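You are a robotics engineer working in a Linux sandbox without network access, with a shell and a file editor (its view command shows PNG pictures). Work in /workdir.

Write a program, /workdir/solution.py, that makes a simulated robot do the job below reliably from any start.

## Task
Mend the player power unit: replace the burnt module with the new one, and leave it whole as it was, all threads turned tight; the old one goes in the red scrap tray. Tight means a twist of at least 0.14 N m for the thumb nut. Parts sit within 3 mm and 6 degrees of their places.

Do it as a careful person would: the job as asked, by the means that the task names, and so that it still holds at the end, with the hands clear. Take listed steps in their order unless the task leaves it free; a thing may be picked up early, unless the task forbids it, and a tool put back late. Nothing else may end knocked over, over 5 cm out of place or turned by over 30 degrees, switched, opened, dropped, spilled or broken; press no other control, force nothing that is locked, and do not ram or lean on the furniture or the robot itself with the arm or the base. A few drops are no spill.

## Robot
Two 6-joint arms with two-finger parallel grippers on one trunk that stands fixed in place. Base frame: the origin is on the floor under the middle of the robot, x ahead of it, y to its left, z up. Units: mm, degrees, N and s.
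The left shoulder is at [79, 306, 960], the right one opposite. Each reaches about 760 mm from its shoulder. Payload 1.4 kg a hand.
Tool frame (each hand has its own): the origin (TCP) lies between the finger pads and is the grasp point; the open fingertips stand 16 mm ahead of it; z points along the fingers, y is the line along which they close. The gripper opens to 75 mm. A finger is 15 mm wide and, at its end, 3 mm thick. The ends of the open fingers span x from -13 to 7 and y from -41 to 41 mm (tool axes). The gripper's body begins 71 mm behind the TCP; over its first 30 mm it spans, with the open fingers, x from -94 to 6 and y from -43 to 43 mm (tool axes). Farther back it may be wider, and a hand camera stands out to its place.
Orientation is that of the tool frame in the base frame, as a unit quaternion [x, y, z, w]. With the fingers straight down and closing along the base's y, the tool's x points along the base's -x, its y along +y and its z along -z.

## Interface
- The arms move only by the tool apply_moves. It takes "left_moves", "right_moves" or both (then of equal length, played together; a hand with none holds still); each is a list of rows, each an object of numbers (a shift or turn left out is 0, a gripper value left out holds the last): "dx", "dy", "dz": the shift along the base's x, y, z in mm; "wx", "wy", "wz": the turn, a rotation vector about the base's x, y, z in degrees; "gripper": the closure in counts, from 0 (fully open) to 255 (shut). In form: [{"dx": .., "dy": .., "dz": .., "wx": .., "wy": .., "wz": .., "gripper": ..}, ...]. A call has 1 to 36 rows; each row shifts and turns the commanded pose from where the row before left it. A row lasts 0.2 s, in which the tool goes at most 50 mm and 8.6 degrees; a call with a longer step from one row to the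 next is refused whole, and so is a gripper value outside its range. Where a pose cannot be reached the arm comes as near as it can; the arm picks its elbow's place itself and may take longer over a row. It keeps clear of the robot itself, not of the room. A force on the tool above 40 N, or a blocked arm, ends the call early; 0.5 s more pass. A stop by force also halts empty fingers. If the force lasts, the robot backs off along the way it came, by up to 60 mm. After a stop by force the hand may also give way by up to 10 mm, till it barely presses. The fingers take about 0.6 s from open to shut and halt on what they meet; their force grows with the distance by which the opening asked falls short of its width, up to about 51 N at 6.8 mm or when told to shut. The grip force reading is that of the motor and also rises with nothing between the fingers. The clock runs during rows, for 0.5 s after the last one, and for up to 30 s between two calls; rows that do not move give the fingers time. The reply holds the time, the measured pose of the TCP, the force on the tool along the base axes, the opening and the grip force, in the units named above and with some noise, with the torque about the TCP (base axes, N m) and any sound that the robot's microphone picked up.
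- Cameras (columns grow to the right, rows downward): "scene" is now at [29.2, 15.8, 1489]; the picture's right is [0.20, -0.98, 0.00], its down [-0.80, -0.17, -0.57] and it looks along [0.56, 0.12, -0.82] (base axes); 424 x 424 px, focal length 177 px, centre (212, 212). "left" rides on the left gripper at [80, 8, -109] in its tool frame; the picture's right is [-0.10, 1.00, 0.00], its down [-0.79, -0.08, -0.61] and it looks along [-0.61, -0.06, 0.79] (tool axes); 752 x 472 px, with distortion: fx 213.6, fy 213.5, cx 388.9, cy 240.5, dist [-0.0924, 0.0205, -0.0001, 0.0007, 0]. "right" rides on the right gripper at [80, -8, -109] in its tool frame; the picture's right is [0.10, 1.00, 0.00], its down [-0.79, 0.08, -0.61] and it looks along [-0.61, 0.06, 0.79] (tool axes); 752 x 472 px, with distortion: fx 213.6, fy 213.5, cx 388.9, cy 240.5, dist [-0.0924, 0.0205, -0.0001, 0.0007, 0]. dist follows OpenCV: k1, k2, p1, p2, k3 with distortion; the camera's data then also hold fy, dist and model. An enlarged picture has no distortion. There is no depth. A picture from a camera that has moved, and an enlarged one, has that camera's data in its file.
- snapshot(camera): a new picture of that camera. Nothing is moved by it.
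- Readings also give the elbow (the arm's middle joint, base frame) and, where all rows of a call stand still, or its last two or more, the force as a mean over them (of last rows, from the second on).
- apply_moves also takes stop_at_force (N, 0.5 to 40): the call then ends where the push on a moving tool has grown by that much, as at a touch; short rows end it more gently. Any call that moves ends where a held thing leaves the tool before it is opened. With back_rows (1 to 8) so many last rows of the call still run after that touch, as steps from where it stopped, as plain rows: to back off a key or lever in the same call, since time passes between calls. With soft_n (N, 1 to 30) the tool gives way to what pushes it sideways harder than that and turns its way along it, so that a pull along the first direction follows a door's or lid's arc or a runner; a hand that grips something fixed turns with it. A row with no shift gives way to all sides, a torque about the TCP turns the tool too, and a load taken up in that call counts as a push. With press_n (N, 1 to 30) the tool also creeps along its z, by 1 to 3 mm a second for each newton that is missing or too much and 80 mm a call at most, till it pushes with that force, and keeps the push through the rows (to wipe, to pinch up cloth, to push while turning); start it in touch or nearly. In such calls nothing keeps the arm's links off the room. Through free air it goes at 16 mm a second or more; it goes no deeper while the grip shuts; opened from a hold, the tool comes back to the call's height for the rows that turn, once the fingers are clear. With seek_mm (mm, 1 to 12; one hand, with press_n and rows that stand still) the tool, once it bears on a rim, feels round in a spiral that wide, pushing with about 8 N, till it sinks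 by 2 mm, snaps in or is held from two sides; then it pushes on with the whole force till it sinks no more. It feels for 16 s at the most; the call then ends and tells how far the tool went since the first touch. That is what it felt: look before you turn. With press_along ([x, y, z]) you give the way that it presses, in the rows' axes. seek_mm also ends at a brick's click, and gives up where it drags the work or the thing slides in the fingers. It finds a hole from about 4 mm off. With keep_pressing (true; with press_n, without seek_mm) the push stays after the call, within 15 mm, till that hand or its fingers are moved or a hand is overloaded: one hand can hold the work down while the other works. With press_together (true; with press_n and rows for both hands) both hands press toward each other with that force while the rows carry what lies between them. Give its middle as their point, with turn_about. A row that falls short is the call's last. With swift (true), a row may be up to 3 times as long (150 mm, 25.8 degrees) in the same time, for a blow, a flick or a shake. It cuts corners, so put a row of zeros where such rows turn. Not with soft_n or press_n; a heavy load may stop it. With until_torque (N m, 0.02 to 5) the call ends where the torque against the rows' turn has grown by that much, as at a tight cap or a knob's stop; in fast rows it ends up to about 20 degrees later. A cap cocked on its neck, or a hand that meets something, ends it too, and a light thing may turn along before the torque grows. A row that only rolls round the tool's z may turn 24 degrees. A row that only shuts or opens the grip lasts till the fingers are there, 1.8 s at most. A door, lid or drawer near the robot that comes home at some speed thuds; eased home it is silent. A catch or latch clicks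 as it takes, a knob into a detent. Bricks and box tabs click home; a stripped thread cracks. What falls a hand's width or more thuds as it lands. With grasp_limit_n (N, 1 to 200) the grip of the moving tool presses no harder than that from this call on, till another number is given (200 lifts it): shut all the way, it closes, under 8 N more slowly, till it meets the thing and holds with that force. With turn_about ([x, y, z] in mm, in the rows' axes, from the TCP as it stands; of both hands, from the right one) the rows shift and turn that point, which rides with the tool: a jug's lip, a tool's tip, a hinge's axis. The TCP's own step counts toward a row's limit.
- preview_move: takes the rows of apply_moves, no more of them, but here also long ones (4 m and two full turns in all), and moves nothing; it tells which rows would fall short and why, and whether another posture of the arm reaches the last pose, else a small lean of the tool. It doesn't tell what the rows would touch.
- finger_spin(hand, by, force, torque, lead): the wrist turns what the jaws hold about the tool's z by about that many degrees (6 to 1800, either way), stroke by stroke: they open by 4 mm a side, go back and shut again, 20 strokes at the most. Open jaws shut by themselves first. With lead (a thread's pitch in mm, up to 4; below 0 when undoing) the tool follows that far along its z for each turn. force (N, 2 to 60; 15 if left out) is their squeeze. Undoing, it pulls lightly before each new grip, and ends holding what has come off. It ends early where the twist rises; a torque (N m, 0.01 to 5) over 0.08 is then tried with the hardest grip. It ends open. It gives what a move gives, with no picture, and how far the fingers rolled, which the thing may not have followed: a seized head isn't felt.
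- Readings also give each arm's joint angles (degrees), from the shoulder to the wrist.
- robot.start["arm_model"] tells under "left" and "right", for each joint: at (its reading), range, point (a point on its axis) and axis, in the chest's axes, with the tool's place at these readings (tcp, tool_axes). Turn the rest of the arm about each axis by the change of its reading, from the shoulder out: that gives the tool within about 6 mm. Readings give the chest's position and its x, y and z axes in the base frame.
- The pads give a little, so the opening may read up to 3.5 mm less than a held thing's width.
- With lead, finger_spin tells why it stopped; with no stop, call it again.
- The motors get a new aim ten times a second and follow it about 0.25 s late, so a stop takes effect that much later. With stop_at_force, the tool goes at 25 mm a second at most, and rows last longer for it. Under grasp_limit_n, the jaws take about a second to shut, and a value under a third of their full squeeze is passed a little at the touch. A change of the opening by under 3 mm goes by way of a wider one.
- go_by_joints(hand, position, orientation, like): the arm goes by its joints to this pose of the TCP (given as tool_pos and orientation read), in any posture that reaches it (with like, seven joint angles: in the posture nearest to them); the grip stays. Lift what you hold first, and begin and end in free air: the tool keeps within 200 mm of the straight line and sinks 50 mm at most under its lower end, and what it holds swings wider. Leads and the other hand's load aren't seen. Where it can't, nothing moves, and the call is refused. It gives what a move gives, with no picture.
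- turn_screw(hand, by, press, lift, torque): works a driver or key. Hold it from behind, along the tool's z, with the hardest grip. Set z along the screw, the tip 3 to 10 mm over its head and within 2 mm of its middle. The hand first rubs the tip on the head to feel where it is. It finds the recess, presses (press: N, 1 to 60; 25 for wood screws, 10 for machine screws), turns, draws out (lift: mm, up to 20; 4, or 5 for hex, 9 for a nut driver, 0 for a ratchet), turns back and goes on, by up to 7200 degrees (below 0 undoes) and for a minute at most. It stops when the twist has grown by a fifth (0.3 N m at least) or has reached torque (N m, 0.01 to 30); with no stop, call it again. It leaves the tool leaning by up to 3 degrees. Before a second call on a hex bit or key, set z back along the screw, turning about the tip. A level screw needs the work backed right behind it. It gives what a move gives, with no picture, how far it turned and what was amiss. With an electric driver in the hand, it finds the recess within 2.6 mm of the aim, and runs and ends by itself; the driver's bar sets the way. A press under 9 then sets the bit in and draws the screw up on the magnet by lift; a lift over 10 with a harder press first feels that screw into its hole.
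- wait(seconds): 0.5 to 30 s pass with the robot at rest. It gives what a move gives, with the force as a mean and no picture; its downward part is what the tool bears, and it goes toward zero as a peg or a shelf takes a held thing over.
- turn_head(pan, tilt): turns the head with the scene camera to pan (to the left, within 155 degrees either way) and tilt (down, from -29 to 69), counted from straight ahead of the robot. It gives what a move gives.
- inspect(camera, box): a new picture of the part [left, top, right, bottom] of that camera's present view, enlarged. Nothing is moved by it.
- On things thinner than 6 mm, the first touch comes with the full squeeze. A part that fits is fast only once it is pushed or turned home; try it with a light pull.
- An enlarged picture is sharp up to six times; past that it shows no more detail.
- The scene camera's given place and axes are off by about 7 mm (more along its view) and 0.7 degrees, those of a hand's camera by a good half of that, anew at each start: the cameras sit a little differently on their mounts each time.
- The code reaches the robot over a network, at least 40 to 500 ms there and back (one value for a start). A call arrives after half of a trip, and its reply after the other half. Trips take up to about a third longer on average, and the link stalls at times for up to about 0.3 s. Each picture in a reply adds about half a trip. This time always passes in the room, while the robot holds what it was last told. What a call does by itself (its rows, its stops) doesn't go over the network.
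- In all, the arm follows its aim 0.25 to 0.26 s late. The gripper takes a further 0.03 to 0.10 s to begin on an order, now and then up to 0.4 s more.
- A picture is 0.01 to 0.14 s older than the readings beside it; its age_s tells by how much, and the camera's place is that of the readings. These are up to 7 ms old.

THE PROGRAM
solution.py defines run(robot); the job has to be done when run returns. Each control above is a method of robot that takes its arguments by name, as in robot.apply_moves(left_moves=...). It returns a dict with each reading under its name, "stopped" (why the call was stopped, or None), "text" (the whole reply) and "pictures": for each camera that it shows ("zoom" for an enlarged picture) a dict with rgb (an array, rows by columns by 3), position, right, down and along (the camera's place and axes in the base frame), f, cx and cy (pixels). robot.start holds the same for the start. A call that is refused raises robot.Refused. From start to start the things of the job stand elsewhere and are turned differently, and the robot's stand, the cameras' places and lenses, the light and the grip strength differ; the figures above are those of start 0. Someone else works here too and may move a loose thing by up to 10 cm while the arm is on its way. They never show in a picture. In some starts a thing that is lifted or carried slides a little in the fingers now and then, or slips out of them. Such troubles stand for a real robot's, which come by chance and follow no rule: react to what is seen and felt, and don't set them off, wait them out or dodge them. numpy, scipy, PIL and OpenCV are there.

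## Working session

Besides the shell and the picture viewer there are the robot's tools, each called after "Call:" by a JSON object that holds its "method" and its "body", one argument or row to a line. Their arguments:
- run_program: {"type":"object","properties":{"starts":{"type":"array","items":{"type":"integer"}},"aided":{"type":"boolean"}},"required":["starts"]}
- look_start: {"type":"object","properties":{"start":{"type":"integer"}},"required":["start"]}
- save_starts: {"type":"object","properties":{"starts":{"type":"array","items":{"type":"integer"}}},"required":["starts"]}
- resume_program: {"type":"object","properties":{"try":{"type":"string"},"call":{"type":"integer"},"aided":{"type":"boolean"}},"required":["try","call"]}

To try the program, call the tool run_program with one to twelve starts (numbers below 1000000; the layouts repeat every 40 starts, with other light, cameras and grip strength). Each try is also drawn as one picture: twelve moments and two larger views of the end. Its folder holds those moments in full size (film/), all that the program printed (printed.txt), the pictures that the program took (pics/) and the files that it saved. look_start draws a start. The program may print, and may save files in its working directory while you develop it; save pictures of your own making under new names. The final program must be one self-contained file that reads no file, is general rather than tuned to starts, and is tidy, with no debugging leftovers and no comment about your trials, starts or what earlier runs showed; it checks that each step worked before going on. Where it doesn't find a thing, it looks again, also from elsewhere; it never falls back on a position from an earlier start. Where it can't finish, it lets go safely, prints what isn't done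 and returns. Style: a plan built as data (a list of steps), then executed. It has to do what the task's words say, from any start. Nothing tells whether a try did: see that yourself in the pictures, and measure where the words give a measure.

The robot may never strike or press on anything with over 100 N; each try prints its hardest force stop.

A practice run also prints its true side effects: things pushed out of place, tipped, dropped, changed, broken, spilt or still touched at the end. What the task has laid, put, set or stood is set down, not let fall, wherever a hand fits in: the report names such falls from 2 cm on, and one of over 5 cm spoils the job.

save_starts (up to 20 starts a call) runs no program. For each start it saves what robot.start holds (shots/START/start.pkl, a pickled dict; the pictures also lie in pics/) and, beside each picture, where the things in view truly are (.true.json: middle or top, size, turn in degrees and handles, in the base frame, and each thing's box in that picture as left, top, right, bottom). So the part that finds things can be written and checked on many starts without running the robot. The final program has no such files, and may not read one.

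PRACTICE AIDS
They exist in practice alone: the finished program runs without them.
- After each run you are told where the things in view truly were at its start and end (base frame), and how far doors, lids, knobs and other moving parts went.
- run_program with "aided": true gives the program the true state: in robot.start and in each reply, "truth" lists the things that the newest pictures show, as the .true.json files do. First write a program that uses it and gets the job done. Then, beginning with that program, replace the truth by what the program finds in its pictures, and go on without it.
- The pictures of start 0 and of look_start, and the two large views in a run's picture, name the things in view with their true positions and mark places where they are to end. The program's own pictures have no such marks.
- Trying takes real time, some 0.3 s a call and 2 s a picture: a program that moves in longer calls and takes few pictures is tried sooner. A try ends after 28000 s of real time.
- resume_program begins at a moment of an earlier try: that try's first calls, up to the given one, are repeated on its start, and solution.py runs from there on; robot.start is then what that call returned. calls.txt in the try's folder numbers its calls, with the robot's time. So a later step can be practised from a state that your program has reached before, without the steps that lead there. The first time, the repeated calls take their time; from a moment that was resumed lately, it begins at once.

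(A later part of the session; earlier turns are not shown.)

```bash
cd /workdir; cat src/10_geometry.py src/20_vision.py
```

```text
from collections import namedtuple
from functools import lru_cache
from itertools import cycle, product

import cv2
import numpy as np
from scipy import ndimage
from scipy.spatial import ConvexHull, distance
from scipy.spatial.transform import Rotation


class Setback(Exception):
    """A step did not work; the message says what was seen or felt."""


# ---------------------------------------------------------------- geometry

def rot(x=0.0, y=0.0, z=0.0):
    """Rotation matrix of a rotation vector in degrees."""
    return cv2.Rodrigues(np.radians([x, y, z]))[0]


def rotvec(R):
    return np.degrees(Rotation.from_matrix(R[:3, :3]).as_rotvec())


def pose(p=(0, 0, 0), R=None):
    T = np.eye(4)
    T[:3, 3] = p
    if R is not None:
        T[:3, :3] = R
    return T


def flat(x, y, z, yaw=0.0):
    return pose((x, y, z), rot(z=yaw))


def inv(T):
    return pose(-T[:3, :3].T @ T[:3, 3], T[:3, :3].T)


def apply(T, points):
    return np.asarray(points, float) @ T[:3, :3].T + T[:3, 3]


def twist(T):
    """Shift and rotation vector of a small motion."""
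    return np.r_[T[:3, 3], rotvec(T)]


def untwist(v):
    return pose(v[:3], rot(*v[3:]))


def shifted(T, dx=0.0, dy=0.0, dz=0.0):
    return pose((dx, dy, dz)) @ T


def turned(T, R, pivot):
    return pose(pivot, R) @ pose(-np.asarray(pivot)) @ T


def apart(A, B):
    """Distance and angle between two poses."""
    return norm(A[:3, 3] - B[:3, 3]), norm(rotvec(inv(A) @ B))


def blend(A, B, share):
    turn = rot(*(share * rotvec(B[:3, :3] @ A[:3, :3].T)))
    return pose(A[:3, 3] + share * (B[:3, 3] - A[:3, 3]), turn @ A[:3, :3])


def yaw_of(T):
    return np.degrees(np.arctan2(T[1, 0], T[0, 0]))


def tilt_of(T):
    return np.degrees(np.arccos(np.clip(T[2, 2], -1, 1)))


def wrap(angle):
    return (angle + 180) % 360 - 180


def norm(v):
    return float(np.linalg.norm(v))


def downward(x, y, z, yaw=0.0, lean=0.0):
    """Tool pose with the fingers down, the camera behind and the tips leaning ahead by lean."""
    return pose((x, y, z), rot(z=yaw) @ rot(y=180 - lean))


JOINT_STIFFNESS = np.array([80.0, 80.0, 80.0, 10.0, 10.0, 10.0])       # N m per radian


class Linkage:
    """Closed-form kinematics of one arm.

    Joints: heading, shoulder, elbow, wrist pitch, wrist yaw, roll.
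    """

    def __init__(self, model, chest):
        points = np.array(model["point"]) + chest
        at, limits = np.array(model["at"]), np.array(model["range"])
        used = [0, 1, 3, 4, 5, 6]
        side = np.sign(model["axis"][0][2])
        sign, zero = np.array([side, 1, 1, 1, side, side]), np.array([0, 0, 0, 0, 90, 0])
        self.low, self.high = np.sort((limits[used].T - zero) * sign, axis=0)
        q = (at[used] - zero) * sign
        self.base = np.r_[points[0, :2], points[1, 2]]
        shoulder, elbow, wrist, knuckle = (points[[1, 3, 4, 5]] - self.base) @ rot(z=q[0])
        self.offset = shoulder[0]
        self.upper, self.fore = norm(elbow - shoulder), norm(wrist - elbow)
        self.bend = np.degrees(np.arctan2(*(wrist - elbow)[::2])) - q[1] - q[2]
        self.wrist = (knuckle - wrist) @ rot(y=q[1:4].sum())[:, 2]
        self.hand = np.zeros(3)
        self.hand = apply(inv(self.forward(q)), np.array(model["tcp"]) + chest)

    def joints_at(self, q):
        """Places of the elbow, the wrist and the knuckle (the wrist's yaw joint)."""
        a = np.radians([q[1], q[1] + q[2] + self.bend, q[1] + q[2] + q[3]])
        lengths = np.array([self.upper, self.fore, self.wrist])
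        r, z = self.offset + np.cumsum(lengths * np.sin(a)), np.cumsum(lengths * np.cos(a))
        heading = np.radians(q[0])
        return self.base + np.c_[r * np.cos(heading), r * np.sin(heading), z]

    def forward(self, q):
        R = rot(z=q[0]) @ rot(y=q[1] + q[2] + q[3]) @ rot(x=q[4]) @ rot(z=q[5])
        return pose(self.joints_at(q)[2] + R @ self.hand, R)

    def inverse(self, T):
        """Joints for a tool pose; beyond reach the elbow comes out below its limit."""
        knuckle = T[:3, 3] - T[:3, :3] @ self.hand - self.base
        heading = np.degrees(np.arctan2(knuckle[1], knuckle[0]))
        M = rot(z=-heading) @ T[:3, :3]
        pitch = np.arctan2(M[0, 2], M[2, 2]) % (2 * np.pi)
        yaw, roll = np.degrees([-np.arcsin(np.clip(M[1, 2], -1, 1)), np.arctan2(M[1, 0], M[1, 1])])
        r = np.hypot(*knuckle[:2]) - self.offset - self.wrist * np.sin(pitch)
        z = knuckle[2] - self.wrist * np.cos(pitch)
        cosine = (r * r + z * z - self.upper ** 2 - self.fore ** 2) / (2 * self.upper * self.fore)
        fold = np.arccos(np.clip(cosine, -1, 1)) - max(cosine - 1, 0) * 3
        shoulder = np.degrees(np.arctan2(r, z) - np.arctan2(self.fore * np.sin(fold),
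                                                             self.upper + self.fore * np.cos(fold)))
        elbow = np.degrees(fold) - self.bend
        return np.array([heading, shoulder, elbow, np.degrees(pitch) - shoulder - elbow, yaw, roll])

    def give(self, q, force):
        """Degrees by which the soft joints must be aimed ahead for the tool to push with this force."""
        place = self.forward(q)[:3, 3]
        levers = np.array([self.forward(q + 0.01 * e)[:3, 3] - place for e in np.eye(6)]) / np.radians(10)
        return np.degrees(levers @ force / JOINT_STIFFNESS)

    def margin(self, q):
        """Degrees that are left to the nearest joint limit or to the stretched elbow."""
        return min((q - self.low).min(), (self.high - q).min(), (q[2] + self.bend - 22) / 2)


# ---------------------------------------------------------------- edge models and their fit to a picture

UP = np.array([0.0, 0.0, 1.0])
LIGHT = np.ones(3) / 3                  # colour steps across an edge, from outside to inside
ORANGE = np.array([0.7, 0.0, -0.7])
GREEN = np.array([-0.35, 0.7, -0.35])
RED = np.array([0.7, -0.35, -0.35])
BLUE = np.array([-0.5, 0.0, 0.7])
CREAM = np.array([0.0, 0.3, 0.7])
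ANY = np.zeros(3)


def rectangle(x0, x1, y0, y1):
    return np.array([(x0, y0), (x1, y0), (x1, y1), (x0, y1)], float)


def octagon(x, y, cut):
    half = np.array([(x - cut, -y), (x, cut - y), (x, y - cut), (x - cut, y)], float)
    return np.r_[half, -half]


def stadium(x, radius):
    a = np.radians(np.linspace(-90, 90, 7))
    half = np.c_[x + radius * np.cos(a), radius * np.sin(a)]
    return np.r_[half, -half]


def circle(x, y, radius, corners=20):
    a = np.arange(corners) * 2 * np.pi / corners
    return np.c_[x + radius * np.cos(a), y + radius * np.sin(a)]


class Solid:
    """A convex body, as the planes that bound it."""

    def __init__(self, corners):
        self.planes = np.unique(ConvexHull(corners).equations.round(4), axis=0)

    @classmethod
    def prism(cls, outline, z0, z1):
        return cls([(x, y, z) for x, y in outline for z in (z0, z1)])

    def crossing(self, eye, points, grow):
        """Where the rays from eye (0) through the points (1) enter the body; inf for a miss."""
        height = self.planes[:, :3] @ eye + self.planes[:, 3] - grow
        slope = (points - eye) @ self.planes[:, :3].T + 1e-9
        at = -height / slope
        enter = np.where(slope < 0, at, -np.inf).max(1)
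        leave = np.where(slope > 0, at, np.inf).min(1)
        return np.where((enter < leave) & (leave > 0), enter, np.inf)


class Shape:
    """Points along the edges of a thing, and the solids that can hide them."""

    def __init__(self, step=2.0, grain=4.0, period=0.0):
        self.step, self.solids = step, []
        self.period = period                    # after which its pattern repeats along x
        self.grain = grain                      # a fit finds its way from about this far off
        self.edges = np.zeros((0, 6, 3))        # point, tangent, inward, two face normals, colour step

    def edge(self, a, b, inward, colour, faces=(UP, UP), step=None):
        """With two like faces it is a painted line, else it counts where it is the outline."""
        a, b = np.array(a, float), np.array(b, float)
        count = max(1, int(norm(b - a) / (step or self.step)))
        rows = [(a + (b - a) * (i + 0.5) / count, (b - a) / norm(b - a), inward, *faces, colour)
                for i in range(count)]
        self.edges = np.concatenate([self.edges, np.array(rows, float)])
        return self

    def patch(self, outline, z, colour, step=None):
        """A level area; outlines run counter-clockwise."""
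        for a, b in zip(outline, np.roll(outline, -1, 0)):
            self.edge((*a, z), (*b, z), np.cross(UP, (*(b - a), 0)), colour, step=step)
        return self

    def prism(self, outline, z0, z1, colour=None, bevel=0.0):
        """An upright body; without a colour it only hides what lies behind it."""
        sides = (np.roll(outline, -1, 0) - outline)[:, ::-1] * (1, -1)
        sides /= np.linalg.norm(sides, axis=1)[:, None]
        before = np.roll(sides, 1, 0)
        mitre = (sides + before) / (1 + (sides * before).sum(1))[:, None]
        levels = [(z0, bevel), (z0 + bevel, 0), (z1 - bevel, 0), (z1, bevel)] if bevel else [(z0, 0), (z1, 0)]
        rings = [np.c_[outline - inset * mitre, np.full(len(outline), z)] for z, inset in levels]
        self.solids.append(Solid(np.concatenate(rings)))
        if colour is None:
            return self
        for i, (side, other) in enumerate(zip(np.c_[sides, 0 * sides[:, 0]], np.c_[before, 0 * sides[:, 0]])):
            faces = [-UP, side - UP, side, side + UP, UP] if bevel else [-UP, side, UP]
            for ring, below, above in zip(rings, faces, faces[1:]):
                self.edge(ring[i], ring[(i + 1) % len(ring)], -below - above, colour, (below, above))
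            self.edge((*outline[i], z0 + bevel), (*outline[i], z1 - bevel), -side - other, colour, (side, other))
        return self

    def visible(self, T, blockers=()):
        """The edge points that show; T and the blockers' poses are in the camera's frame."""
        eye = inv(T)[:3, 3]
        facing = np.einsum("nij,nj->ni", self.edges[:, 3:5], eye - self.edges[:, 0]) > 0
        painted = (self.edges[:, 3] == self.edges[:, 4]).all(1)
        shown = np.where(painted, facing[:, 0], facing[:, 0] != facing[:, 1])
        edges, painted = self.edges[shown], painted[shown]
        shown = np.ones(len(edges), bool)
        for solid in self.solids:
            shown &= solid.crossing(eye, edges[:, 0], -0.2) > np.where(painted, 0.997, 1e6)
        for solid, place in blockers:
            to_solid = inv(place)
            shown &= solid.crossing(to_solid[:3, 3], apply(to_solid @ T, edges[:, 0]), 0.8) > 1
        return edges[shown]


class View:
    """An enlarged (and so undistorted) picture with the camera's place as it was given."""

    def __init__(self, picture, camera):
        self.camera, self.rgb, self.focal = camera, picture["rgb"], picture["f"]
        self.centre = np.array([picture["cx"], picture["cy"]]) - 0.5
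        u, _, vt = np.linalg.svd(np.array([picture["right"], picture["down"], picture["along"]]).T)
        self.given = pose(picture["position"], u @ vt)
        self.smooth = cv2.GaussianBlur(self.rgb.astype(np.float32), (0, 0), 0.8) + 20

    def project(self, points):
        return points[..., :2] / np.maximum(points[..., 2:], 1) * self.focal + self.centre

    def inside(self, pixels, border=0):
        size = np.array(self.rgb.shape[1::-1])
        return ((pixels >= border) & (pixels <= size - 1 - border)).all(-1)

    def sample(self, pixels):
        pixels = pixels.astype(np.float32)
        return cv2.remap(self.smooth, pixels[..., 0], pixels[..., 1], cv2.INTER_LINEAR,
                         borderMode=cv2.BORDER_REPLICATE)

    def edge_candidates(self, pixels, normals, colours, reach):
        """Offsets and strengths of the colour steps that lie across each edge point."""
        offsets = np.arange(-reach - 2, reach + 3.0)
        lines = pixels[:, None] + normals[:, None] * offsets[:, None]
        aside = 1.5 * normals[:, None, ::-1] * (1, -1)
        profile = self.sample(lines - aside) + self.sample(lines) + self.sample(lines + aside)
        level = (profile[:, 2:] + profile[:, :-2]) / 4 + profile.mean(1, keepdims=True) / 2
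        change = (profile[:, 2:] - profile[:, :-2]) / level
        response = np.where(colours.any(1)[:, None], (change * colours[:, None]).sum(-1),
                            np.sqrt((change ** 2).mean(-1)))
        a, b, c = response[:, :-2], response[:, 1:-1], response[:, 2:]
        peak = (b > a) & (b >= c) & (b > 0.04)
        fine = np.where(peak, 0.5 * (a - c) / np.minimum(a - 2 * b + c, -1e-6), 0)
        return offsets[2:-2] + fine, np.where(peak, b / (np.abs(b) + 0.15), 0)


Fit = namedtuple("Fit", "pose score count information")


def fit_shape(view, shape, expected, spread, blockers=(), start=None, reaches=(3, 1.5, 0.8, 0.5), thin=1):
    """Pose of a shape in the camera's frame that lays its edges on the picture's.

    spread is the covariance of the expected pose in the shape's own frame. The score is the
    share of the visible edge points that found an edge.
    """
    T = expected if start is None else start
    stiffness = np.linalg.inv(spread)
    for reach in reaches:
        edges = shape.visible(T, blockers)[::thin]
        edges = edges[view.inside(view.project(apply(T, edges[:, 0])), 4)]
        if len(edges) < 6:
            return Fit(T, 0.0, 0, np.zeros((6, 6)))
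        points = edges[:, 0]
        seen = apply(T, points)
        pixels, scale = view.project(seen), view.focal / np.median(seen[:, 2])
        normals = (view.project(apply(T, points + 0.1 * edges[:, 1])) - pixels)[:, ::-1] * (1, -1)
        inward = view.project(apply(T, points + 0.1 * edges[:, 2])) - pixels
        normals *= (np.sign((normals * inward).sum(1)) / (np.linalg.norm(normals, axis=1) + 1e-9))[:, None]
        offsets, strength = view.edge_candidates(pixels, normals, edges[:, 5], int(max(reach * scale, 2)) + 1)
        trust = min(1.0, 30 / len(points)) / max(0.2 * scale, 0.5, 0.3 * reach * scale) ** 2
        for share in (0.7, 0.7, 0.5, 0.4, 0.4):
            seen = apply(T, points)
            misses = offsets - ((view.project(seen) - pixels) * normals).sum(1)[:, None]
            weights = strength / (1 + (misses / max(share * reach * scale, 0.6)) ** 2) ** 2
            best = np.arange(len(points)), weights.argmax(1)
            miss, weight = misses[best], weights[best] * trust
            slope = np.c_[normals, -(normals * seen[:, :2]).sum(1) / seen[:, 2]] * view.focal / seen[:, 2:]
            slope = slope @ T[:3, :3]
            jacobian = np.c_[slope, np.radians(np.cross(points, slope))]
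            information = (jacobian.T * weight) @ jacobian
            pull = (jacobian.T * weight) @ miss + stiffness @ twist(inv(T) @ expected)
            T = T @ untwist(np.linalg.solve(information + stiffness, pull))
    tolerance = max(0.7 * reaches[-1], 0.0035 * np.ptp(points, axis=0).max())
    found = (weight > 0) & (np.abs(miss) < max(1.0, tolerance * scale))
    return Fit(T, found.mean(), len(points), information)


def doubts(shape, T, spread):
    """Independent errors of one sigma as twists, and by how many mm each moves the edges across the view."""
    points = shape.edges[::5, 0]
    seen = apply(T, points)
    moves = np.concatenate([np.broadcast_to(np.eye(3), (len(points), 3, 3)),
                            np.radians(np.cross(np.eye(3), points[:, None]))], 1) @ T[:3, :3].T
    rays = seen / np.linalg.norm(seen, axis=1, keepdims=True)
    root = np.linalg.cholesky(spread)
    across = root.T @ np.cross(moves, rays[:, None])
    squares, modes = np.linalg.eigh(np.einsum("nik,njk->ij", across, across) / len(points))
    return (root @ modes).T[::-1], np.sqrt(np.abs(squares))[::-1]


def search_shape(view, shape, expected, spread, blockers=(), most=120):
    """The best fit within the spread: a rough pass over a grid of starts, then hops from the best to a better."""
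    errors, sizes = doubts(shape, expected, spread)
    thin = max(1, len(shape.visible(expected)) // 70)

    def best_from(starts, reach):
        if len(starts) > 4:
            rough = [fit_shape(view, shape, expected, spread, blockers, T, (reach, 2), thin) for T in starts]
            starts = [fit.pose for fit in sorted(rough, key=merit)[-4:]]
        return max((fit_shape(view, shape, expected, spread, blockers, T) for T in starts), key=merit)

    step = max(shape.grain, np.sqrt(np.pi * 9 * sizes[0] * sizes[1] / most))
    grid = np.mgrid[-15:16, -15:16].reshape(2, -1).T * step / sizes[:2]
    best = best_from([expected @ untwist(cell @ errors[:2]) for cell in grid if norm(cell) <= 3], step)
    hops = [(shape.period * count, 0, 0, 0, 0, 0) for count in (1, 2) if shape.period]
    hops += [error / size * length for error, size in zip(errors, sizes)
             for length in shape.grain * np.array([0.7, 1.5]) if length < 3 * size]
    while hops and best.score < 0.95:
        hopped = best_from([best.pose @ untwist(np.multiply(hop, side)) for hop in hops for side in (1, -1)], shape.grain)
        if merit(hopped) < merit(best) + 0.01:
            break
        best = hopped
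    return best


def merit(fit):
    return fit.score * fit.count / (fit.count + 10)
```

```bash
cd /workdir; cat src/30_things.py src/35_search.py src/40_world.py
```

```text
# ---------------------------------------------------------------- the things of the job
# Each thing's frame lies under its middle, x along its length; the cover's is that of the unit.

BENCH_HEIGHT = 750.0
NUTS = ("left nut", "right nut")
STUDS = (-78.0, 78.0)
SOCKET = (-20.0, -6.0)
TRANSFORMER = (29.0, 8.0, 28.4)
TRAY_FLOOR = 4.0
PINCH = flat(0, 0, -11)                 # from the middle of the fingertips' pads to the TCP


def fingers_shape(opening):
    """The outline of both fingertips as the hand's camera sees it, in the tool's frame."""
    shape, facing = Shape(1.5), np.array([0.6, 0, -0.8])
    outline = np.array([(-24.1, 0, -8), (-4.9, 0, 15.4), (6.3, 0, 16), (7, 2.5, 16), (6.6, 7.8, -10.8), (7.3, 11.8, -22)])
    for side in (1, -1):
        corners = (outline + (0, opening / 2, 0)) * (1, side, 1)
        for a, b, step in zip(corners, corners[1:], (1.5, 1.5, 0.5, 1.5, 1.5)):
            shape.edge(a, b, (0, side, -1), ANY, (facing, facing), step)
    return shape


def finger_solids(opening):
    tip = [(-5, 0, 16), (7, 0, 16), (-5, 3, 16), (7, 3, 16)]
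    knee = [(-27, 0, -11), (7, 0, -11), (-27, 8, -11), (7, 8, -11)]
    root = [(-85, 0, -71), (7, 0, -71), (-85, 30, -71), (7, 30, -71)]
    return [Solid((np.array(corners) + (0, opening / 2, 0)) * (1, side, 1))
            for side in (1, -1) for corners in (tip + knee, knee + root)]


@lru_cache
def hand_points(opening):
    """Points on the gripper and its camera, each with the room that it needs."""
    points = []
    for z in (16, 9, 2, -5, -12, -21, -30, -40, -50):
        front, thickness, room = (np.interp(-z, (-16, 11, 50), v) for v in ((-5, -27, -65), (3, 8, 22), (1, 2, 6)))
        points += [(x, side * (opening / 2 + y), z, room) for x in np.linspace(front, 7, 2 + int(-front / 11))
                   for y in (0, thickness) for side in (1, -1)]
    points += [(x, y, z, 5) for x in (-94, -69, -44, -19, 6) for y in (-43, 0, 43) for z in (-71, -101)]
    points += [(x, y, z, 5) for x, z in ((97, -96), (110, -114), (63, -122), (30, -135)) for y in (-29, 0, 29)]
    return np.array(points + [(-44, 0, -125, 45)], float)


def cover_shape():
    shape = Shape(period=8).patch(rectangle(-88, 88, -49, 49), 36, LIGHT)
    for side in (1, -1):
        for x in range(-60, 61, 8):
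            shape.patch(rectangle(x - 1.5, x + 1.5, 30 * side - 11, 30 * side + 11), 36, -LIGHT, step=7)
        shape.patch(side * np.array([(-56, -9.2), (-34, -9.2), (-45, 9.5)]), 36, -LIGHT, step=1.5)
    return shape.prism(rectangle(-22, 22, -6, 6), 36, 54).prism(rectangle(-88, 88, -49, 49), 0, 35.9)


def nut_shape():
    return Shape(1.2).prism(circle(0, 0, 10.8), 4, 14, ORANGE, 0.4).patch(circle(0, 0, 3.1, 12), 14, ANY, 1.5)


def clamp_shape():
    shape = Shape(1.5).prism(stadium(26.4, 5.55), 8.5, 12, CREAM).prism(octagon(13.3, 5.55, 0.8), 11, 17.8, CREAM, 0.6)
    for side in (1, -1):
        shape.prism(circle(26.3 * side, 0, 5.65, 12), 0, 8.5, CREAM)
    return shape


def sink_shape():
    shape = Shape(1.5, grain=2, period=4.41).prism(rectangle(-18.5, 18.5, -12.6, 12.6), 0, 5.8, ANY)
    for x in np.arange(-4, 5) * 4.41:
        fin = rectangle(x - 0.98, x + 0.98, -12.55, 12.55)
        shape.prism(fin, 5.8, 12.65).patch(fin, 12.7, LIGHT, step=3)
    return shape


def module_shape(colour):
    shape = Shape(1.5).prism(octagon(16, 10, 0.8), 4, 14, colour, 0.6).patch(rectangle(-14.7, -9.7, -9.5, 9.5), 14, LIGHT)
    for x in np.arange(-5.5, 6) * 2.54:
        for side in (1, -1):
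            face = np.array([0, side, 0.0])
            for edge in (1, -1):
                shape.edge((x + 0.4 * edge, 7.6 * side, 0), (x + 0.4 * edge, 7.6 * side, 3), (-edge, 0, 0), LIGHT, (face, face), 3)
    return shape


def tray_shape():
    shape = Shape(3).patch(octagon(50, 45, 5), 19.5, RED).prism(rectangle(-44, 44, -39, 39), 0, TRAY_FLOOR)
    for side in (1, -1):
        shape.prism(side * rectangle(43, 50, -45, 45), 0, 19.4).prism(side * rectangle(-50, 50, 38, 45), 0, 19.4)
    return shape


def pad_shape():
    return Shape(2).prism(rectangle(-28, 28, -22, 22), 0, 9, RED + LIGHT)


def leaflet_solid():
    """The leaflet on its stand and the space behind it, from the near left corner of its foot."""
    return Solid([(x, y, z) for y in (-425, 5) for x, z in ((-8, 0), (320, 0), (185, 270), (320, 270))])


def case_shape():
    board = 10.1
    shape = Shape().patch(rectangle(-67.8, 67.8, -36.7, 36.7), board, ORANGE)
    shape.patch(rectangle(-37.4, -30, -27.4, -19.1), board, -ORANGE, step=1.5)
    shape.patch(rectangle(22.3, 40, -4.1, 19.8), 28.4, GREEN)
    for *sides, top in ((19.4, 43.5, -8.2, 24.4, 28.35), (44.3, 63.2, -33.3, -28.3, 16.7), (-66.3, -55.4, -33.2, -21.2, 20)):
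        shape.prism(rectangle(*sides), board, top)
    for x, y, top, radius in ((10.1, 29.3, 20.9, 4.15), (54.3, 24.2, 25.1, 5.1), (56.4, 10.1, 26, 5.6),
                              (54.3, -4, 22.2, 4.8), (24.15, -24.1, 21, 3.4)):
        shape.prism(circle(x, y, radius, 12), board, top - 0.6).patch(circle(x, y, 0.74 * radius, 10), top, LIGHT)
    for outline, top in ((rectangle(-66, -59, 3, 18), 21.6), (circle(-63, -8, 4.5, 8), 17.6), (rectangle(-58, 2, 23, 35), 21.6)):
        shape.prism(outline, board, top)
    for side in (1, -1):
        shape.prism(circle(78 * side, 0, 5, 6), 5, 50.5, ORANGE).prism(circle(78 * side, 0, 2.5, 8), 50.5, 61)
        shape.prism(circle(SOCKET[0] + 26 * side, SOCKET[1], 4.7, 8), board, 38)
        shape.prism(rectangle(-88, 88, 45.4 * side - 0.9, 45.4 * side + 0.9), 3, 11.1)
        shape.edge((-88, 46.3 * side, 11.1), (88, 46.3 * side, 11.1), (0, -side, -1), ANY, ((0, side, 0), UP), 4)
        shape.edge((88 * side, -44, 3), (88 * side, 44, 3), (-side, 0, 0), ANY, step=4)
    return shape.prism(rectangle(-88, 88, -44, 44), 0, 2.9).prism(rectangle(-67, 67, -36, 36), 2.9, board - 0.3)


Mark = namedtuple("Mark", "colour strength point area")  # a spot by which a thing is told from the bench
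Grip = namedtuple("Grip", "depth yaw lean width")        # the pinch's depth under the top, and the hand's turn
Seat = namedtuple("Seat", "place entry lift snaps")      # entry and lift: heights at which it meets its mate and is free


class Thing:
    """A loose thing: how it looks, how it is held, where it belongs and where it is believed to be."""

    def __init__(self, name, shape, size, mark, turns, grip=None, seat=None, weight=0.0):
        self.name, self.shape, self.size = name, shape, np.array(size, float)
        self.mark, self.grip, self.seat, self.weight = mark, grip, seat, weight
        self.turns = turns                  # yaws that make no difference to it
        self.corners = np.array(list(product((-0.5, 0.5), (-0.5, 0.5), (0, 1)))) * size
        self.middle = self.corners.mean(0)
        self.solids = shape.solids if max(size) > 80 else [Solid(self.corners)]
        steps = [np.linspace(-0.5, 0.5, int(length // 20) + 2) for length in size[:2]]
        self.outline = np.array(list(product(*steps, (0, 1)))) * size
        self.on, self.place = ("unit", seat.place) if seat else (None, None)
        self.seen_by = None                 # the camera that gave its place
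        self.last_known = None              # where it was when it was lost
        self.width = None                   # across the fingers that hold it

    def grip_pose(self, turn=0, lean=None):
        """The tool's pose in the thing's frame for the usual grip."""
        depth, yaw, usual_lean, _ = self.grip
        return downward(0, 0, self.size[2] - depth, yaw + turn, usual_lean if lean is None else lean) @ PINCH


def make_things():
    half, round_about = (0, 180), range(0, 360, 30)
    module = (32, 20, 14)
    module_grip, module_seat = Grip(1.2, 0, 15, 20), Seat(flat(*SOCKET, 14.1), 4, 30, True)
    things = [Thing(name, nut_shape(), (21.6, 21.6, 14), Mark(ORANGE, 0.45, (0, 0, 8), (150, 1200)), round_about,
                    Grip(5, 0, 0, 21.5), Seat(flat(x, 0, 52), 9, 17, False)) for name, x in zip(NUTS, STUDS)]
    things += [
        Thing("case", case_shape(), (176, 93, 61), Mark(ORANGE, 0.4, (0, 0, 10), (1800, 14000)), (0,),
              seat=Seat(np.eye(4), 0, 0, False)),
        Thing("cover", cover_shape(), (176, 98, 54), Mark(ORANGE, 0.22, (45, 0, 36), (40, 400)), half,
              Grip(8, 90, 15, 44), Seat(flat(0, 0, 16), 10.5, 52, False), weight=2.2),
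        Thing("clamp", clamp_shape(), (64, 11.2, 18), Mark(CREAM, 0.45, (0, 0, 12), (350, 2600)), half,
              Grip(1.5, 0, 15, 11.1), Seat(flat(*SOCKET, 30), 8, 20, True)),
        Thing("heat sink", sink_shape(), (37, 25.2, 13), Mark(LIGHT, 0.3, (0, 0, 10), (300, 2400)), half,
              Grip(3, 0, 15, 25), Seat(flat(*SOCKET, 25), 3, 22, False)),
        Thing("burnt module", module_shape(ANY), module, Mark(LIGHT, 0.45, (-12, 0, 14), (30, 300)), (0,),
              module_grip, module_seat),
        Thing("new module", module_shape(BLUE), module, Mark(-ORANGE, 0.35, (1, 0, 9), (150, 2000)), (0,),
              module_grip, module_seat),
        Thing("tray", tray_shape(), (100, 90, 20), Mark(RED, 0.4, (0, 0, 12), (5000, 14000)), half),
        Thing("pad", pad_shape(), (56, 44, 9), Mark(LIGHT, 0.5, (0, 0, 7), (1800, 4500)), half)]
    things = {thing.name: thing for thing in things}
    things["new module"].on = None
    return things


# ---------------------------------------------------------------- finding things on the bench

class BenchMap:
    """A picture laid out on the bench's plane; rows run along x and columns along y."""

    CORNER, PIXEL, SIZE = np.array([200.0, -560.0]), 1.5, (400, 880)

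    def __init__(self, view, camera, height):
        self.eye, self.height = camera[:3, 3], height
        seen = apply(inv(camera), self.point(np.moveaxis(np.indices(self.SIZE), 0, -1)))
        pixels = view.project(seen)
        self.shown = view.inside(pixels, 1) & (seen[..., 2] > 1)
        self.picture = view.sample(pixels)
        coarse = np.where(self.shown[..., None], self.picture, np.median(self.picture[self.shown], 0))[::4, ::4]
        ground = cv2.medianBlur(np.ascontiguousarray(coarse.clip(0, 255).astype(np.uint8)), 41)
        self.contrast = np.log(self.picture / cv2.resize(ground, self.SIZE[::-1])) * self.shown[..., None]

    def point(self, cells):
        xy = self.CORNER + self.PIXEL * np.asarray(cells)
        return np.concatenate([xy, np.full(xy.shape[:-1] + (1,), self.height)], -1)

    def raised(self, point, height):
        """Where the line of sight to a point of the map is that high over the bench."""
        return point + (self.eye - point) * height / (self.eye[2] - self.height)

    def blobs(self, colour, strength, area):
        """The cells of each patch that stands out from the bench in this colour."""
        mask = cv2.morphologyEx(np.uint8(self.contrast @ colour > strength), cv2.MORPH_CLOSE, np.ones((3, 3)))
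        count, labels, stats, _ = cv2.connectedComponentsWithStats(mask)
        return [np.argwhere(labels == i) for i in range(1, count)
                if area[0] < stats[i, cv2.CC_STAT_AREA] * self.PIXEL ** 2 < area[1]]

    def spots(self, mark):
        return [self.point(cells.mean(0)) for cells in self.blobs(mark.colour, mark.strength, mark.area)]

    def front_edge(self, behind, y0, y1):
        """x of the longest straight step in brightness that runs along the bench ahead of the robot."""
        columns = slice(*((np.array([y0, y1]) - self.CORNER[1]) / self.PIXEL).astype(int))
        level = np.log(cv2.GaussianBlur(self.picture.mean(2), (0, 0), 1.5))[:, columns]
        steps = np.abs(level[4:] - level[:-4]) * (self.shown[4:] & self.shown[:-4])[:, columns]
        profile = np.percentile(ndimage.maximum_filter1d(steps, 5, axis=0), 30, axis=1)
        x = self.CORNER[0] + self.PIXEL * (np.arange(len(profile)) + 2)
        profile[x > behind] = 0
        return x[profile >= 0.6 * profile.max()].max()

    def paper_corner(self, edge, right_of):
        """The near left corner of a big pale thing that stands behind the edge, if there is one."""
        points, level = self.point(np.moveaxis(np.indices(self.SIZE), 0, -1)), self.picture.min(2)
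        strip = self.shown & (points[..., 0] > edge) & (points[..., 0] < edge + 200)
        pale = strip & (points[..., 1] < right_of) & (level > 1.5 * np.percentile(level[strip], 25))
        pale &= level > 0.75 * self.picture.max(2)
        labels, _ = ndimage.label(ndimage.binary_opening(pale, np.ones((9, 9))))
        areas = np.bincount(labels.ravel(), minlength=2)[1:] * self.PIXEL ** 2
        if areas.max() < 6000:
            return None
        x, y, _ = points[labels == areas.argmax() + 1].T
        return np.percentile(x, 0.5), np.percentile(y, 99.5)


def resting_turns(thing):
    """The ways in which it can lie: upright first."""
    faces = [np.eye(3)] if thing.size.max() > 80 else [np.eye(3), rot(x=90), rot(x=-90), rot(x=180)]
    step = np.degrees(5 / norm(thing.size[:2] / 2 + np.abs(thing.mark.point[:2]) * (thing.size.max() > 80)))
    span = 360 if len(thing.turns) == 1 or any(thing.mark.point[:2]) and thing.size.max() > 80 else 180
    yaws = np.linspace(0, span, int(span / step), endpoint=False)
    return [rot(z=yaw) @ face for face in faces for yaw in yaws]


def lowest(thing, T):
    return apply(T, thing.corners)[:, 2].min()


def levelled(thing, T):
    """The pose in which it lies flat on a face, or None if it leans."""
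    axis = np.abs(T[2, :3]).argmax()
    turn = np.degrees(np.cross(T[:3, axis] * np.sign(T[2, axis]), UP))
    return turned(T, rot(*turn), apply(T, thing.middle)) if norm(turn) < 12 else None


def recognise(view, camera, bench_map, thing, spot, rise=0.0, blockers=()):
    """The best fit of a thing whose mark shows at this spot of the map."""
    back, thin, guesses = inv(camera), max(1, len(thing.shape.edges) // 250), []
    for R in resting_turns(thing):
        mark = R @ thing.mark.point
        guesses.append(pose(bench_map.raised(spot, rise + mark[2] - lowest(thing, pose(R=R))) - mark, R))

    def fit(guess, sigmas, **options):
        turn = np.kron(np.eye(2), guess[:3, :3].T)
        return fit_shape(view, thing.shape, back @ guess, turn @ np.diag(np.square(sigmas)) @ turn.T, **options)

    tilt = 14 if thing.size.max() < 80 else 2
    sigmas = (8, 8, 10, tilt, tilt, 12)
    rough = [(fit(guess, (6, 6, 3, 3, 3, 8), reaches=(4, 2), thin=thin), guess) for guess in guesses]
    fine = [fit(guess, sigmas, blockers=blockers, start=first.pose)
            for first, guess in sorted(rough, key=lambda pair: merit(pair[0]))[-6:]]
    best = max(fine, key=merit).pose
    return max((fit(camera @ best @ flat(0, 0, 0, yaw), sigmas, blockers=blockers) for yaw in (0, 180)), key=merit)


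# ---------------------------------------------------------------- what is known about the robot and the bench

class World:
    """A Kalman filter over the robot's errors, the bench's height and the unit's place."""

    JOINTS = {"left": slice(0, 6), "right": slice(6, 12)}
    MOUNT = {"left": slice(12, 18), "right": slice(18, 24), "scene": slice(24, 30)}
    UNIT, BENCH = slice(30, 33), 33

    def __init__(self, start):
        self.state = np.zeros(34)
        self.state[self.BENCH] = BENCH_HEIGHT
        self.spread = np.diag(np.r_[[2.0] * 12, ([3.5] * 3 + [0.4] * 3) * 2, 5, 5, 8, [0.6] * 3, 30, 30, 10, 8] ** 2)
        self.links, self.mounts, self.last_joints = {}, {}, {}
        for hand in self.JOINTS:
            self.links[hand] = Linkage(start["arm_model"][hand], np.array(start["chest position"]))
            self.mounts[hand] = inv(read_pose(start, hand)) @ View(start["pictures"][hand], hand).given

    def bench(self, state=None):
        return flat(0, 0, (self.state if state is None else state)[self.BENCH])

    def unit(self, state=None):
        state = self.state if state is None else state
        x, y, yaw = state[self.UNIT]
        return flat(x, y, state[self.BENCH], yaw)

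    def tool(self, hand, joints, state=None):
        return self.links[hand].forward(joints + (self.state if state is None else state)[self.JOINTS[hand]])

    def joints_in(self, view):
        return self.links[view.camera].inverse(view.given @ inv(self.mounts[view.camera]))

    def camera(self, view, state=None):
        state = self.state if state is None else state
        place = view.given
        if view.camera != "scene":
            place = self.tool(view.camera, self.joints_in(view), state) @ self.mounts[view.camera]
        return place @ untwist(state[self.MOUNT[view.camera]])

    def loosen(self, part, sigmas):
        index = np.arange(len(self.state))[part]
        self.spread[index, index] += np.square(sigmas)

    def note_posture(self, view):
        """The joints' errors change a little with the posture."""
        if view.camera != "scene":
            joints = self.joints_in(view)
            change = np.abs(joints - self.last_joints.get(view.camera, joints))
            self.loosen(self.JOINTS[view.camera], 0.05 + 0.002 * change[3:].max() + 0.008 * change[:3].max())
            self.last_joints[view.camera] = joints

    def sensitivity(self, function, state):
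        """Twist of a pose, in its own frame, per unit of each state."""
        back = inv(function(state))
        return np.stack([twist(back @ function(state + 0.01 * e)) / 0.01 for e in np.eye(len(state))], 1)

    def expect(self, view, parent, local, slack):
        """A thing's pose in the camera's frame and its covariance; slack is along the parent's axes."""
        def seen(state):
            return inv(self.camera(view, state)) @ parent(state) @ local
        turn = np.kron(np.eye(2), local[:3, :3].T)
        own = turn @ np.diag(np.square(slack) + 1e-4) @ turn.T
        slope = self.sensitivity(seen, self.state)
        return seen, own, slope @ self.spread @ slope.T + own

    def search(self, view, shape, parent, local, slack, blockers=()):
        """blockers: solids with their poses in the room."""
        seen, _, spread = self.expect(view, parent, local, slack)
        back = inv(self.camera(view))
        return search_shape(view, shape, seen(self.state), spread, [(solid, back @ T) for solid, T in blockers])

    def learn(self, view, fit, parent, local, slack):
        """Take a fit in; gives the thing's pose in its parent's frame."""
        seen, own, _ = self.expect(view, parent, local, slack)
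        noise = own + np.linalg.inv(fit.information + 1e-6 * np.eye(6)) + np.diag([0.1] * 3 + [0.05] * 3) ** 2
        state = self.state
        for _ in range(3):
            slope = self.sensitivity(seen, state)
            gain = self.spread @ slope.T @ np.linalg.inv(slope @ self.spread @ slope.T + noise)
            state = self.state + gain @ (twist(inv(seen(state)) @ fit.pose) + slope @ (state - self.state))
        self.state = state
        self.spread = self.spread - gain @ slope @ self.spread
        self.spread = (self.spread + self.spread.T) / 2
        return inv(parent(state)) @ self.camera(view) @ fit.pose


def read_pose(readings, hand):
    return pose(readings[hand + "_tool_pos"], Rotation.from_quat(readings[hand + "_orientation"]).as_matrix())
```

```bash
cd /workdir; cat src/50_arm.py src/60_bench.py
```

```text
# ---------------------------------------------------------------- one arm

def counts(opening):
    return int(np.clip(round(255 * (1 - opening / 75)), 0, 255))


def row_between(A, B):
    values = np.r_[B[:3, 3] - A[:3, 3], rotvec(B[:3, :3] @ A[:3, :3].T)]
    return dict(zip(("dx", "dy", "dz", "wx", "wy", "wz"), map(float, values)))


class Link:
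    """The calls to the robot, with its latest readings and what it has heard."""

    def __init__(self, robot):
        self.robot, self.readings, self.heard = robot, robot.start, ""

    def call(self, name, **arguments):
        try:
            reply = getattr(self.robot, name)(**arguments)
        except self.robot.Refused as refusal:
            raise Setback(f"{name} was refused: {refusal}") from refusal
        if "left_tool_pos" in reply:
            self.readings = reply
        self.heard += "".join(line for line in reply["text"].splitlines() if line.startswith("heard"))
        return reply

    def zoom(self, camera, pixels):
        """An enlarged picture that takes in these pixels of the camera's plain view."""
        size = np.array(self.robot.start["pictures"][camera]["rgb"].shape[1::-1])
        low, high = np.clip(pixels.min(0), 0, size), np.clip(pixels.max(0), 0, size)
        extent = size * np.clip(((high - low) / size).max(), 1 / 6, 1)
        corner = np.clip((low + high - extent) / 2, 0, size - extent)
        reply = self.call("inspect", camera=camera, box=[int(round(v)) for v in (*corner, *(corner + extent))])
        return View(reply["pictures"]["zoom"], camera)


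JOINT_SLACK = np.array([0.12, 0.28, 0.24, 0.22, 0.16, 0.15])    # degrees by which friction holds a joint back
SLACK_RATE = np.array([2, 6, 2, 2, 2, 3])                       # how fast that is taken up as the joint turns


class Arm:
    """Moves are given as true poses; the filter turns them into poses as the motors read them."""

    def __init__(self, link, world, name):
        self.link, self.world, self.name, self.linkage = link, world, name, world.links[name]
        self.slack, self.lead = np.zeros((2, 6))        # how far the aim is ahead: for friction, and to push

    def reading(self, key):
        return np.array(self.link.readings[f"{self.name}_{key}"], float)

    def joints(self):
        return self.linkage.inverse(read_pose(self.link.readings, self.name))

    def tool(self):
        return self.world.tool(self.name, self.joints())

    def opening(self):
        return float(self.reading("opening"))

    def joints_for(self, T):
        return self.linkage.inverse(T) - self.world.state[World.JOINTS[self.name]]

    def margin(self, T):
        return self.linkage.margin(self.joints_for(T))

    def heading(self, point):
        """The direction in which the arm points to reach this point."""
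        x, y = np.asarray(point)[:2] - self.linkage.base[:2]
        return np.degrees(np.arctan2(y, x))

    def body(self, T, opening):
        """Balls (x, y, z, radius) that stand for the hand and the forearm at a tool pose."""
        hand = hand_points(round(opening))
        elbow, wrist, knuckle = self.linkage.joints_at(self.linkage.inverse(T))
        links = np.r_[np.linspace(elbow, wrist, 8), [knuckle]]
        return np.r_[np.c_[apply(T, hand[:, :3]), hand[:, 3]], np.c_[links, np.full(len(links), 38)]]

    def follow(self, path, down=None, opening=None, **options):
        """A row for each item of the path: a pose to pass, or an opening that the fingers go to.

        With down the tool is in touch, and the aim ends so far ahead that it pushes down with that force.
        """
        q = self.joints()
        aim, rows, lead = self.linkage.forward(q + self.slack + self.lead), [], self.lead
        start, slack = q, self.slack / 2
        for count, item in enumerate(path, 1):
            if np.isscalar(item):
                rows.append({"gripper": counts(item)})
                continue
            before, q = q, self.joints_for(item)
            self.slack = slack = np.clip(slack + SLACK_RATE * (q - before), -JOINT_SLACK, JOINT_SLACK)
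            self.lead = lead + (self.linkage.give(q, -UP * (down or 0)) - lead) * count / len(path)
            last, aim = aim, self.linkage.forward(q + self.slack + self.lead)
            rows.append(row_between(last, aim))
        if opening is not None:
            rows[0]["gripper"] = counts(opening)
        for first in range(0, len(rows), 36):
            self.call("apply_moves", **{self.name + "_moves": rows[first:first + 36]}, **options)
        if down is not None:
            self.lead = self.lead + q - self.joints()
        elif np.abs(q - start).max() < 3:
            self.slack = np.clip(self.slack + 0.7 * (q - self.joints()), -1.3 * JOINT_SLACK, 1.3 * JOINT_SLACK)

    def call(self, name, **arguments):
        """A call that moves this arm; an early stop is a setback."""
        reply = self.link.call(name, **arguments)
        if reply["stopped"]:
            self.slack, self.lead = np.zeros((2, 6))
            raise Setback(f"the {self.name} arm {reply['stopped']}")
        return reply

    def grip(self, opening):
        self.follow([opening])
        return self.opening()

    def line(self, T, step=12.0, rows=1, **options):
        start = self.tool()
        length, angle = apart(start, T)
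        count = max(rows, int(length / step) + 1, int(angle / 5) + 1)
        self.follow([blend(start, T, (i + 1) / count) for i in range(count)], **options)

    def shift(self, dx=0.0, dy=0.0, dz=0.0, **options):
        self.line(shifted(self.tool(), dx, dy, dz), **options)

    def push(self, down, **options):
        """Push straight down with this force; below zero, pull up."""
        self.line(self.tool(), rows=3, down=down, **options)

    def settle(self, T, tolerance=1.2):
        """Go there, with small moves after it till the readings agree."""
        self.line(T, rows=2)
        for _ in range(3 if tolerance > 1 else 6):
            miss = T[:3, 3] - self.tool()[:3, 3]
            if norm(miss[:2]) < tolerance and abs(miss[2]) < 1.5 * tolerance:
                break
            self.line(blend(self.tool(), T, 0.85))

    def sink(self, depth):
        """Aim lower by depth; gives how far the tool is then kept above its aim."""
        goal = shifted(self.world.tool(self.name, self.joints() + self.lead), dz=-depth)
        self.line(goal, step=4, down=0)
        return self.tool()[2, 3] - goal[2, 3]

    def sweep(self, A, B, step=50.0, turn=18.0):
        """Poses on a way that keeps within reach: the knuckle goes round the base, the wrist by its joints."""
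        ends = []
        for T in (A, B):
            q = self.linkage.inverse(T)
            knuckle = self.linkage.joints_at(q)[2] - self.linkage.base
            ends.append(np.r_[q[0], np.hypot(*knuckle[:2]), knuckle[2], q[1:4].sum(), q[4:]])
        change = np.abs(ends[1] - ends[0])
        length = norm([np.radians(change[0]) * max(ends[0][1], ends[1][1]), change[1], change[2]])
        count = int(np.ceil(max(length / step, (change[0] + change[3:].sum()) / turn, 1)))
        poses = []
        for share in np.r_[(np.arange(count) + 0.5) / count, 1]:
            heading, radius, z, pitch, yaw, roll = ends[0] + share * (ends[1] - ends[0])
            R = rot(z=heading) @ rot(y=pitch) @ rot(x=yaw) @ rot(z=roll)
            poses.append(pose(self.linkage.base + rot(z=heading) @ (radius, 0, z) + R @ self.linkage.hand, R))
        return poses

    def raised(self, T, level, inward=0.0):
        """The pose at another height, drawn toward the base by inward and as much more as the reach needs."""
        outward = rot(z=self.heading(T[:3, 3]))[:, 0]
        poses = [shifted(T, *(-outward[:2] * back), level - T[2, 3]) for back in np.arange(inward, inward + 200, 8)]
        return next((P for P in poses if self.margin(P) > 1.5), poses[0])

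    def look(self, points):
        """An enlarged picture that takes in these points of the room."""
        lens = self.link.robot.start["pictures"][self.name]
        seen = apply(inv(self.tool() @ self.world.mounts[self.name]), points)
        rays = seen[:, :2] / np.maximum(seen[:, 2:], 20)
        square = np.minimum((rays ** 2).sum(1, keepdims=True), 4)
        rays *= 1 + lens["dist"][0] * square + lens["dist"][1] * square ** 2
        view = self.link.zoom(self.name, rays * lens["f"] + (lens["cx"], lens["cy"]))
        self.world.note_posture(view)
        return view


# ---------------------------------------------------------------- the things' places, and the looks that keep them true

SEATED = (0.7, 0.7, 0.5, 1, 1, 1.5)     # how far a thing may be from its believed place: mm and degrees
LYING = (4, 4, 1.5, 2, 2, 6)
REPORTED = (8, 8, 4, 3, 3, 6)            # as another camera saw it
HELD = (2, 0.5, 2, 2, 5, 2)
GOOD_FIT = 0.6
FARTHEST = 760.0                        # nothing beyond this x can be reached
FREE_DEPTH = 240.0                      # of the strip along the bench's edge on which things may be put


def around(T, points, margin):
    """The points at a pose, each with a cube round it."""
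    return (apply(T, points)[:, None] + margin * np.array(list(product((-1, 1), repeat=3)))).reshape(-1, 3)


class Workbench:
    """A thing is on the "unit", on the "bench" or in a hand ("left", "right"); its place is in that frame."""

    def __init__(self, link):
        self.link, self.world = link, World(link.readings)
        self.arms = {name: Arm(link, self.world, name) for name in ("left", "right")}
        self.things = make_things()
        self.top = Solid.prism(rectangle(100, 1400, -1000, 1200), -200, -1)
        self.edge, self.leaflet, self.unit_found = 200.0, None, False

    def frame(self, thing):
        """The pose of what the thing is on, as a function of the filter's state."""
        if thing.on in self.arms:
            hand, joints = thing.on, self.arms[thing.on].joints()
            return lambda state=None: self.world.tool(hand, joints, state)
        return self.world.unit if thing.on == "unit" else self.world.bench

    def pose(self, thing):
        return self.frame(thing)() @ thing.place

    def put(self, thing, on, T=None):
        """Note what the thing is on now."""
        T = self.pose(thing) if T is None else T
        thing.on = on
        thing.place = inv(self.frame(thing)()) @ T

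    def forget(self, thing):
        thing.last_known, thing.on = self.pose(thing)[:3, 3], None

    def held_by(self, arm):
        return next((thing for thing in self.things.values() if thing.on == arm.name), None)

    def unit_parts(self):
        return [thing for thing in self.things.values() if thing.on == "unit"]

    def solids(self, *without):
        """All that stands on the bench or is held, as solids with their poses."""
        solids = [(solid, self.pose(thing)) for thing in self.things.values() for solid in thing.solids
                  if thing.on and thing not in without and (self.unit_found or thing.on != "unit")]
        if self.leaflet is not None:
            solids.append((leaflet_solid(), self.world.bench() @ self.leaflet))
        return solids

    def blockers(self, *without):
        return self.solids(*without) + [(solid, arm.tool()) for arm in self.arms.values()
                                        for solid in finger_solids(arm.opening())]

    def see_fingers(self, arm):
        """Learn how the hand's camera sits on the gripper."""
        view = arm.look(around(arm.tool(), [(4, -30, 0), (4, 30, 0)], 20))

        def tool(state):
            return self.world.tool(arm.name, self.world.joints_in(view), state)
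        fit = self.world.search(view, fingers_shape(arm.opening()), tool, np.eye(4), np.zeros(6))
        if fit.score < GOOD_FIT:
            raise Setback(f"the {arm.name} fingers are not made out")
        self.world.learn(view, fit, tool, np.eye(4), np.zeros(6))

    def see_unit(self, arm):
        """Place the unit and the hand against each other, by the cover or else by the open case."""
        world, cover, case = self.world, self.things["cover"], self.things["case"]
        outer, slack = (cover, (0.5, 0.5, 0.2, 0.2, 0.2, 0.4)) if cover.on == "unit" else (case, np.zeros(6))
        shape, local = outer.shape, outer.seat.place
        for doubt in ((0.5, 0.5, 0.3), (6, 6, 4), (30, 30, 12)):
            world.loosen(World.UNIT, doubt)
            view = arm.look(around(world.unit() @ local, shape.edges[::9, 0], 2 * doubt[0]))
            fit = world.search(view, shape, world.unit, local, slack, self.blockers(outer, case))
            if merit(fit) > GOOD_FIT:
                world.learn(view, fit, world.unit, local, slack)
                return
        self.unit_found = False
        raise Setback("the power unit does not show where it stood")

    def see(self, arm, thing, slack=None):
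        """Whether the thing shows near its believed place, which is then put right."""
        if slack is None:
            slack = {"unit": SEATED, "bench": LYING if thing.seen_by == arm.name else REPORTED}.get(thing.on, HELD)
        view, frame = arm.look(around(self.pose(thing), thing.corners, 6 + 2 * slack[0])), self.frame(thing)
        fit = self.world.search(view, thing.shape, frame, thing.place, slack, self.blockers(thing))
        if merit(fit) < GOOD_FIT:
            return False
        thing.place, thing.seen_by = self.world.learn(view, fit, frame, thing.place, slack), arm.name
        return True

    def support(self, eye, spot, thing):
        """Heights over the bench of what a thing that shows at this spot may lie on."""
        hits = [solid.crossing(apply(inv(T), eye), apply(inv(T), [spot]), 0)[0] for solid, T in self.solids(thing)]
        return {0, round((1 - min(hits + [1])) * (eye[2] - spot[2]))}

    def pick_out(self, view, thing, near=None, rises=None):
        """The pose of the thing, wherever it lies in this view, or None."""
        camera, height = self.world.camera(view), self.world.bench()[2, 3]
        bench_map, eye = BenchMap(view, camera, height), camera[:3, 3]
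        spots = [spot for spot in bench_map.spots(thing.mark) if spot[0] < FARTHEST]
        spots.sort(key=lambda spot: spot[0] if near is None else norm(spot[:2] - near[:2]))
        blockers = [(solid, inv(camera) @ T) for solid, T in self.blockers(thing)]
        twins = [self.pose(other)[:3, 3] for other in self.things.values()
                 if other is not thing and other.on and (other.size == thing.size).all()]
        found = []
        for spot in spots[:8]:
            for rise in rises or self.support(eye, spot, thing):
                fit = recognise(view, camera, bench_map, thing, spot, rise, blockers)
                T = camera @ fit.pose
                if merit(fit) > GOOD_FIT and all(norm(T[:3, 3] - twin) > 12 for twin in twins):
                    found.append((merit(fit) - 0.003 * abs(lowest(thing, T) - height - rise), T, height + rise))
        if not found:
            return None
        _, T, level = max(found, key=lambda entry: entry[0])
        lying = levelled(thing, T)
        if lying is None:
            return T
        ray = apply(lying, thing.middle) - eye
        return shifted(lying, *(ray * (level - lowest(thing, lying)) / ray[2]))

    def scene_views(self):
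        """Pictures of the head camera: closer ones of the bench's left and right, then one of all of it."""
        plain = View(self.link.call("snapshot", camera="scene")["pictures"]["scene"], "scene")
        to_camera = inv(plain.given) @ self.world.bench()
        return [self.link.zoom("scene", plain.project(apply(to_camera, np.c_[rectangle(280, 720, *span), np.zeros(4)])))
                for span in ((-20, 520), (-380, 160), (-480, 720))]

    def find_unit(self, views):
        """Place the unit by the head camera's pictures: by the cover, or roughly by the colour of the bare board."""
        world, cover = self.world, self.things["cover"]
        for view in views:
            if cover.on == "unit":
                T = self.pick_out(view, cover, rises=[cover.seat.place[2, 3]])
            else:
                spots = BenchMap(view, world.camera(view), world.bench()[2, 3] + 10).spots(self.things["case"].mark)
                T = flat(*min(spots, key=lambda spot: spot[0]), yaw_of(world.unit())) if spots else None
            if T is not None:
                world.state[World.UNIT] = *T[:2, 3], yaw_of(T) % 180 - 180
                world.loosen(World.UNIT, (10, 10, 4))
                if cover.on == "unit":
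                    fit = world.search(view, cover.shape, world.unit, cover.seat.place, SEATED)
                    world.learn(view, fit, world.unit, cover.seat.place, SEATED)
                self.unit_found = True
                return
        raise Setback("the power unit is not in sight")

    def find_fixtures(self, view):
        """The bench's edge and the leaflet."""
        x, y, z = self.world.unit()[:3, 3]
        bench_map = BenchMap(view, self.world.camera(view), z)
        self.edge = bench_map.front_edge(x - 40, y - 100, y + 250)
        corner = bench_map.paper_corner(self.edge, y - 120)
        self.leaflet = None if corner is None else flat(*corner, 0)

    def find(self, thing, views, near=None):
        """Whether one of these pictures shows the thing; it is then taken to lie there."""
        for view in views:
            T = self.pick_out(view, thing, near)
            if T is not None:
                self.put(thing, "bench", T)
                thing.seen_by = view.camera
                return True
        return False
```

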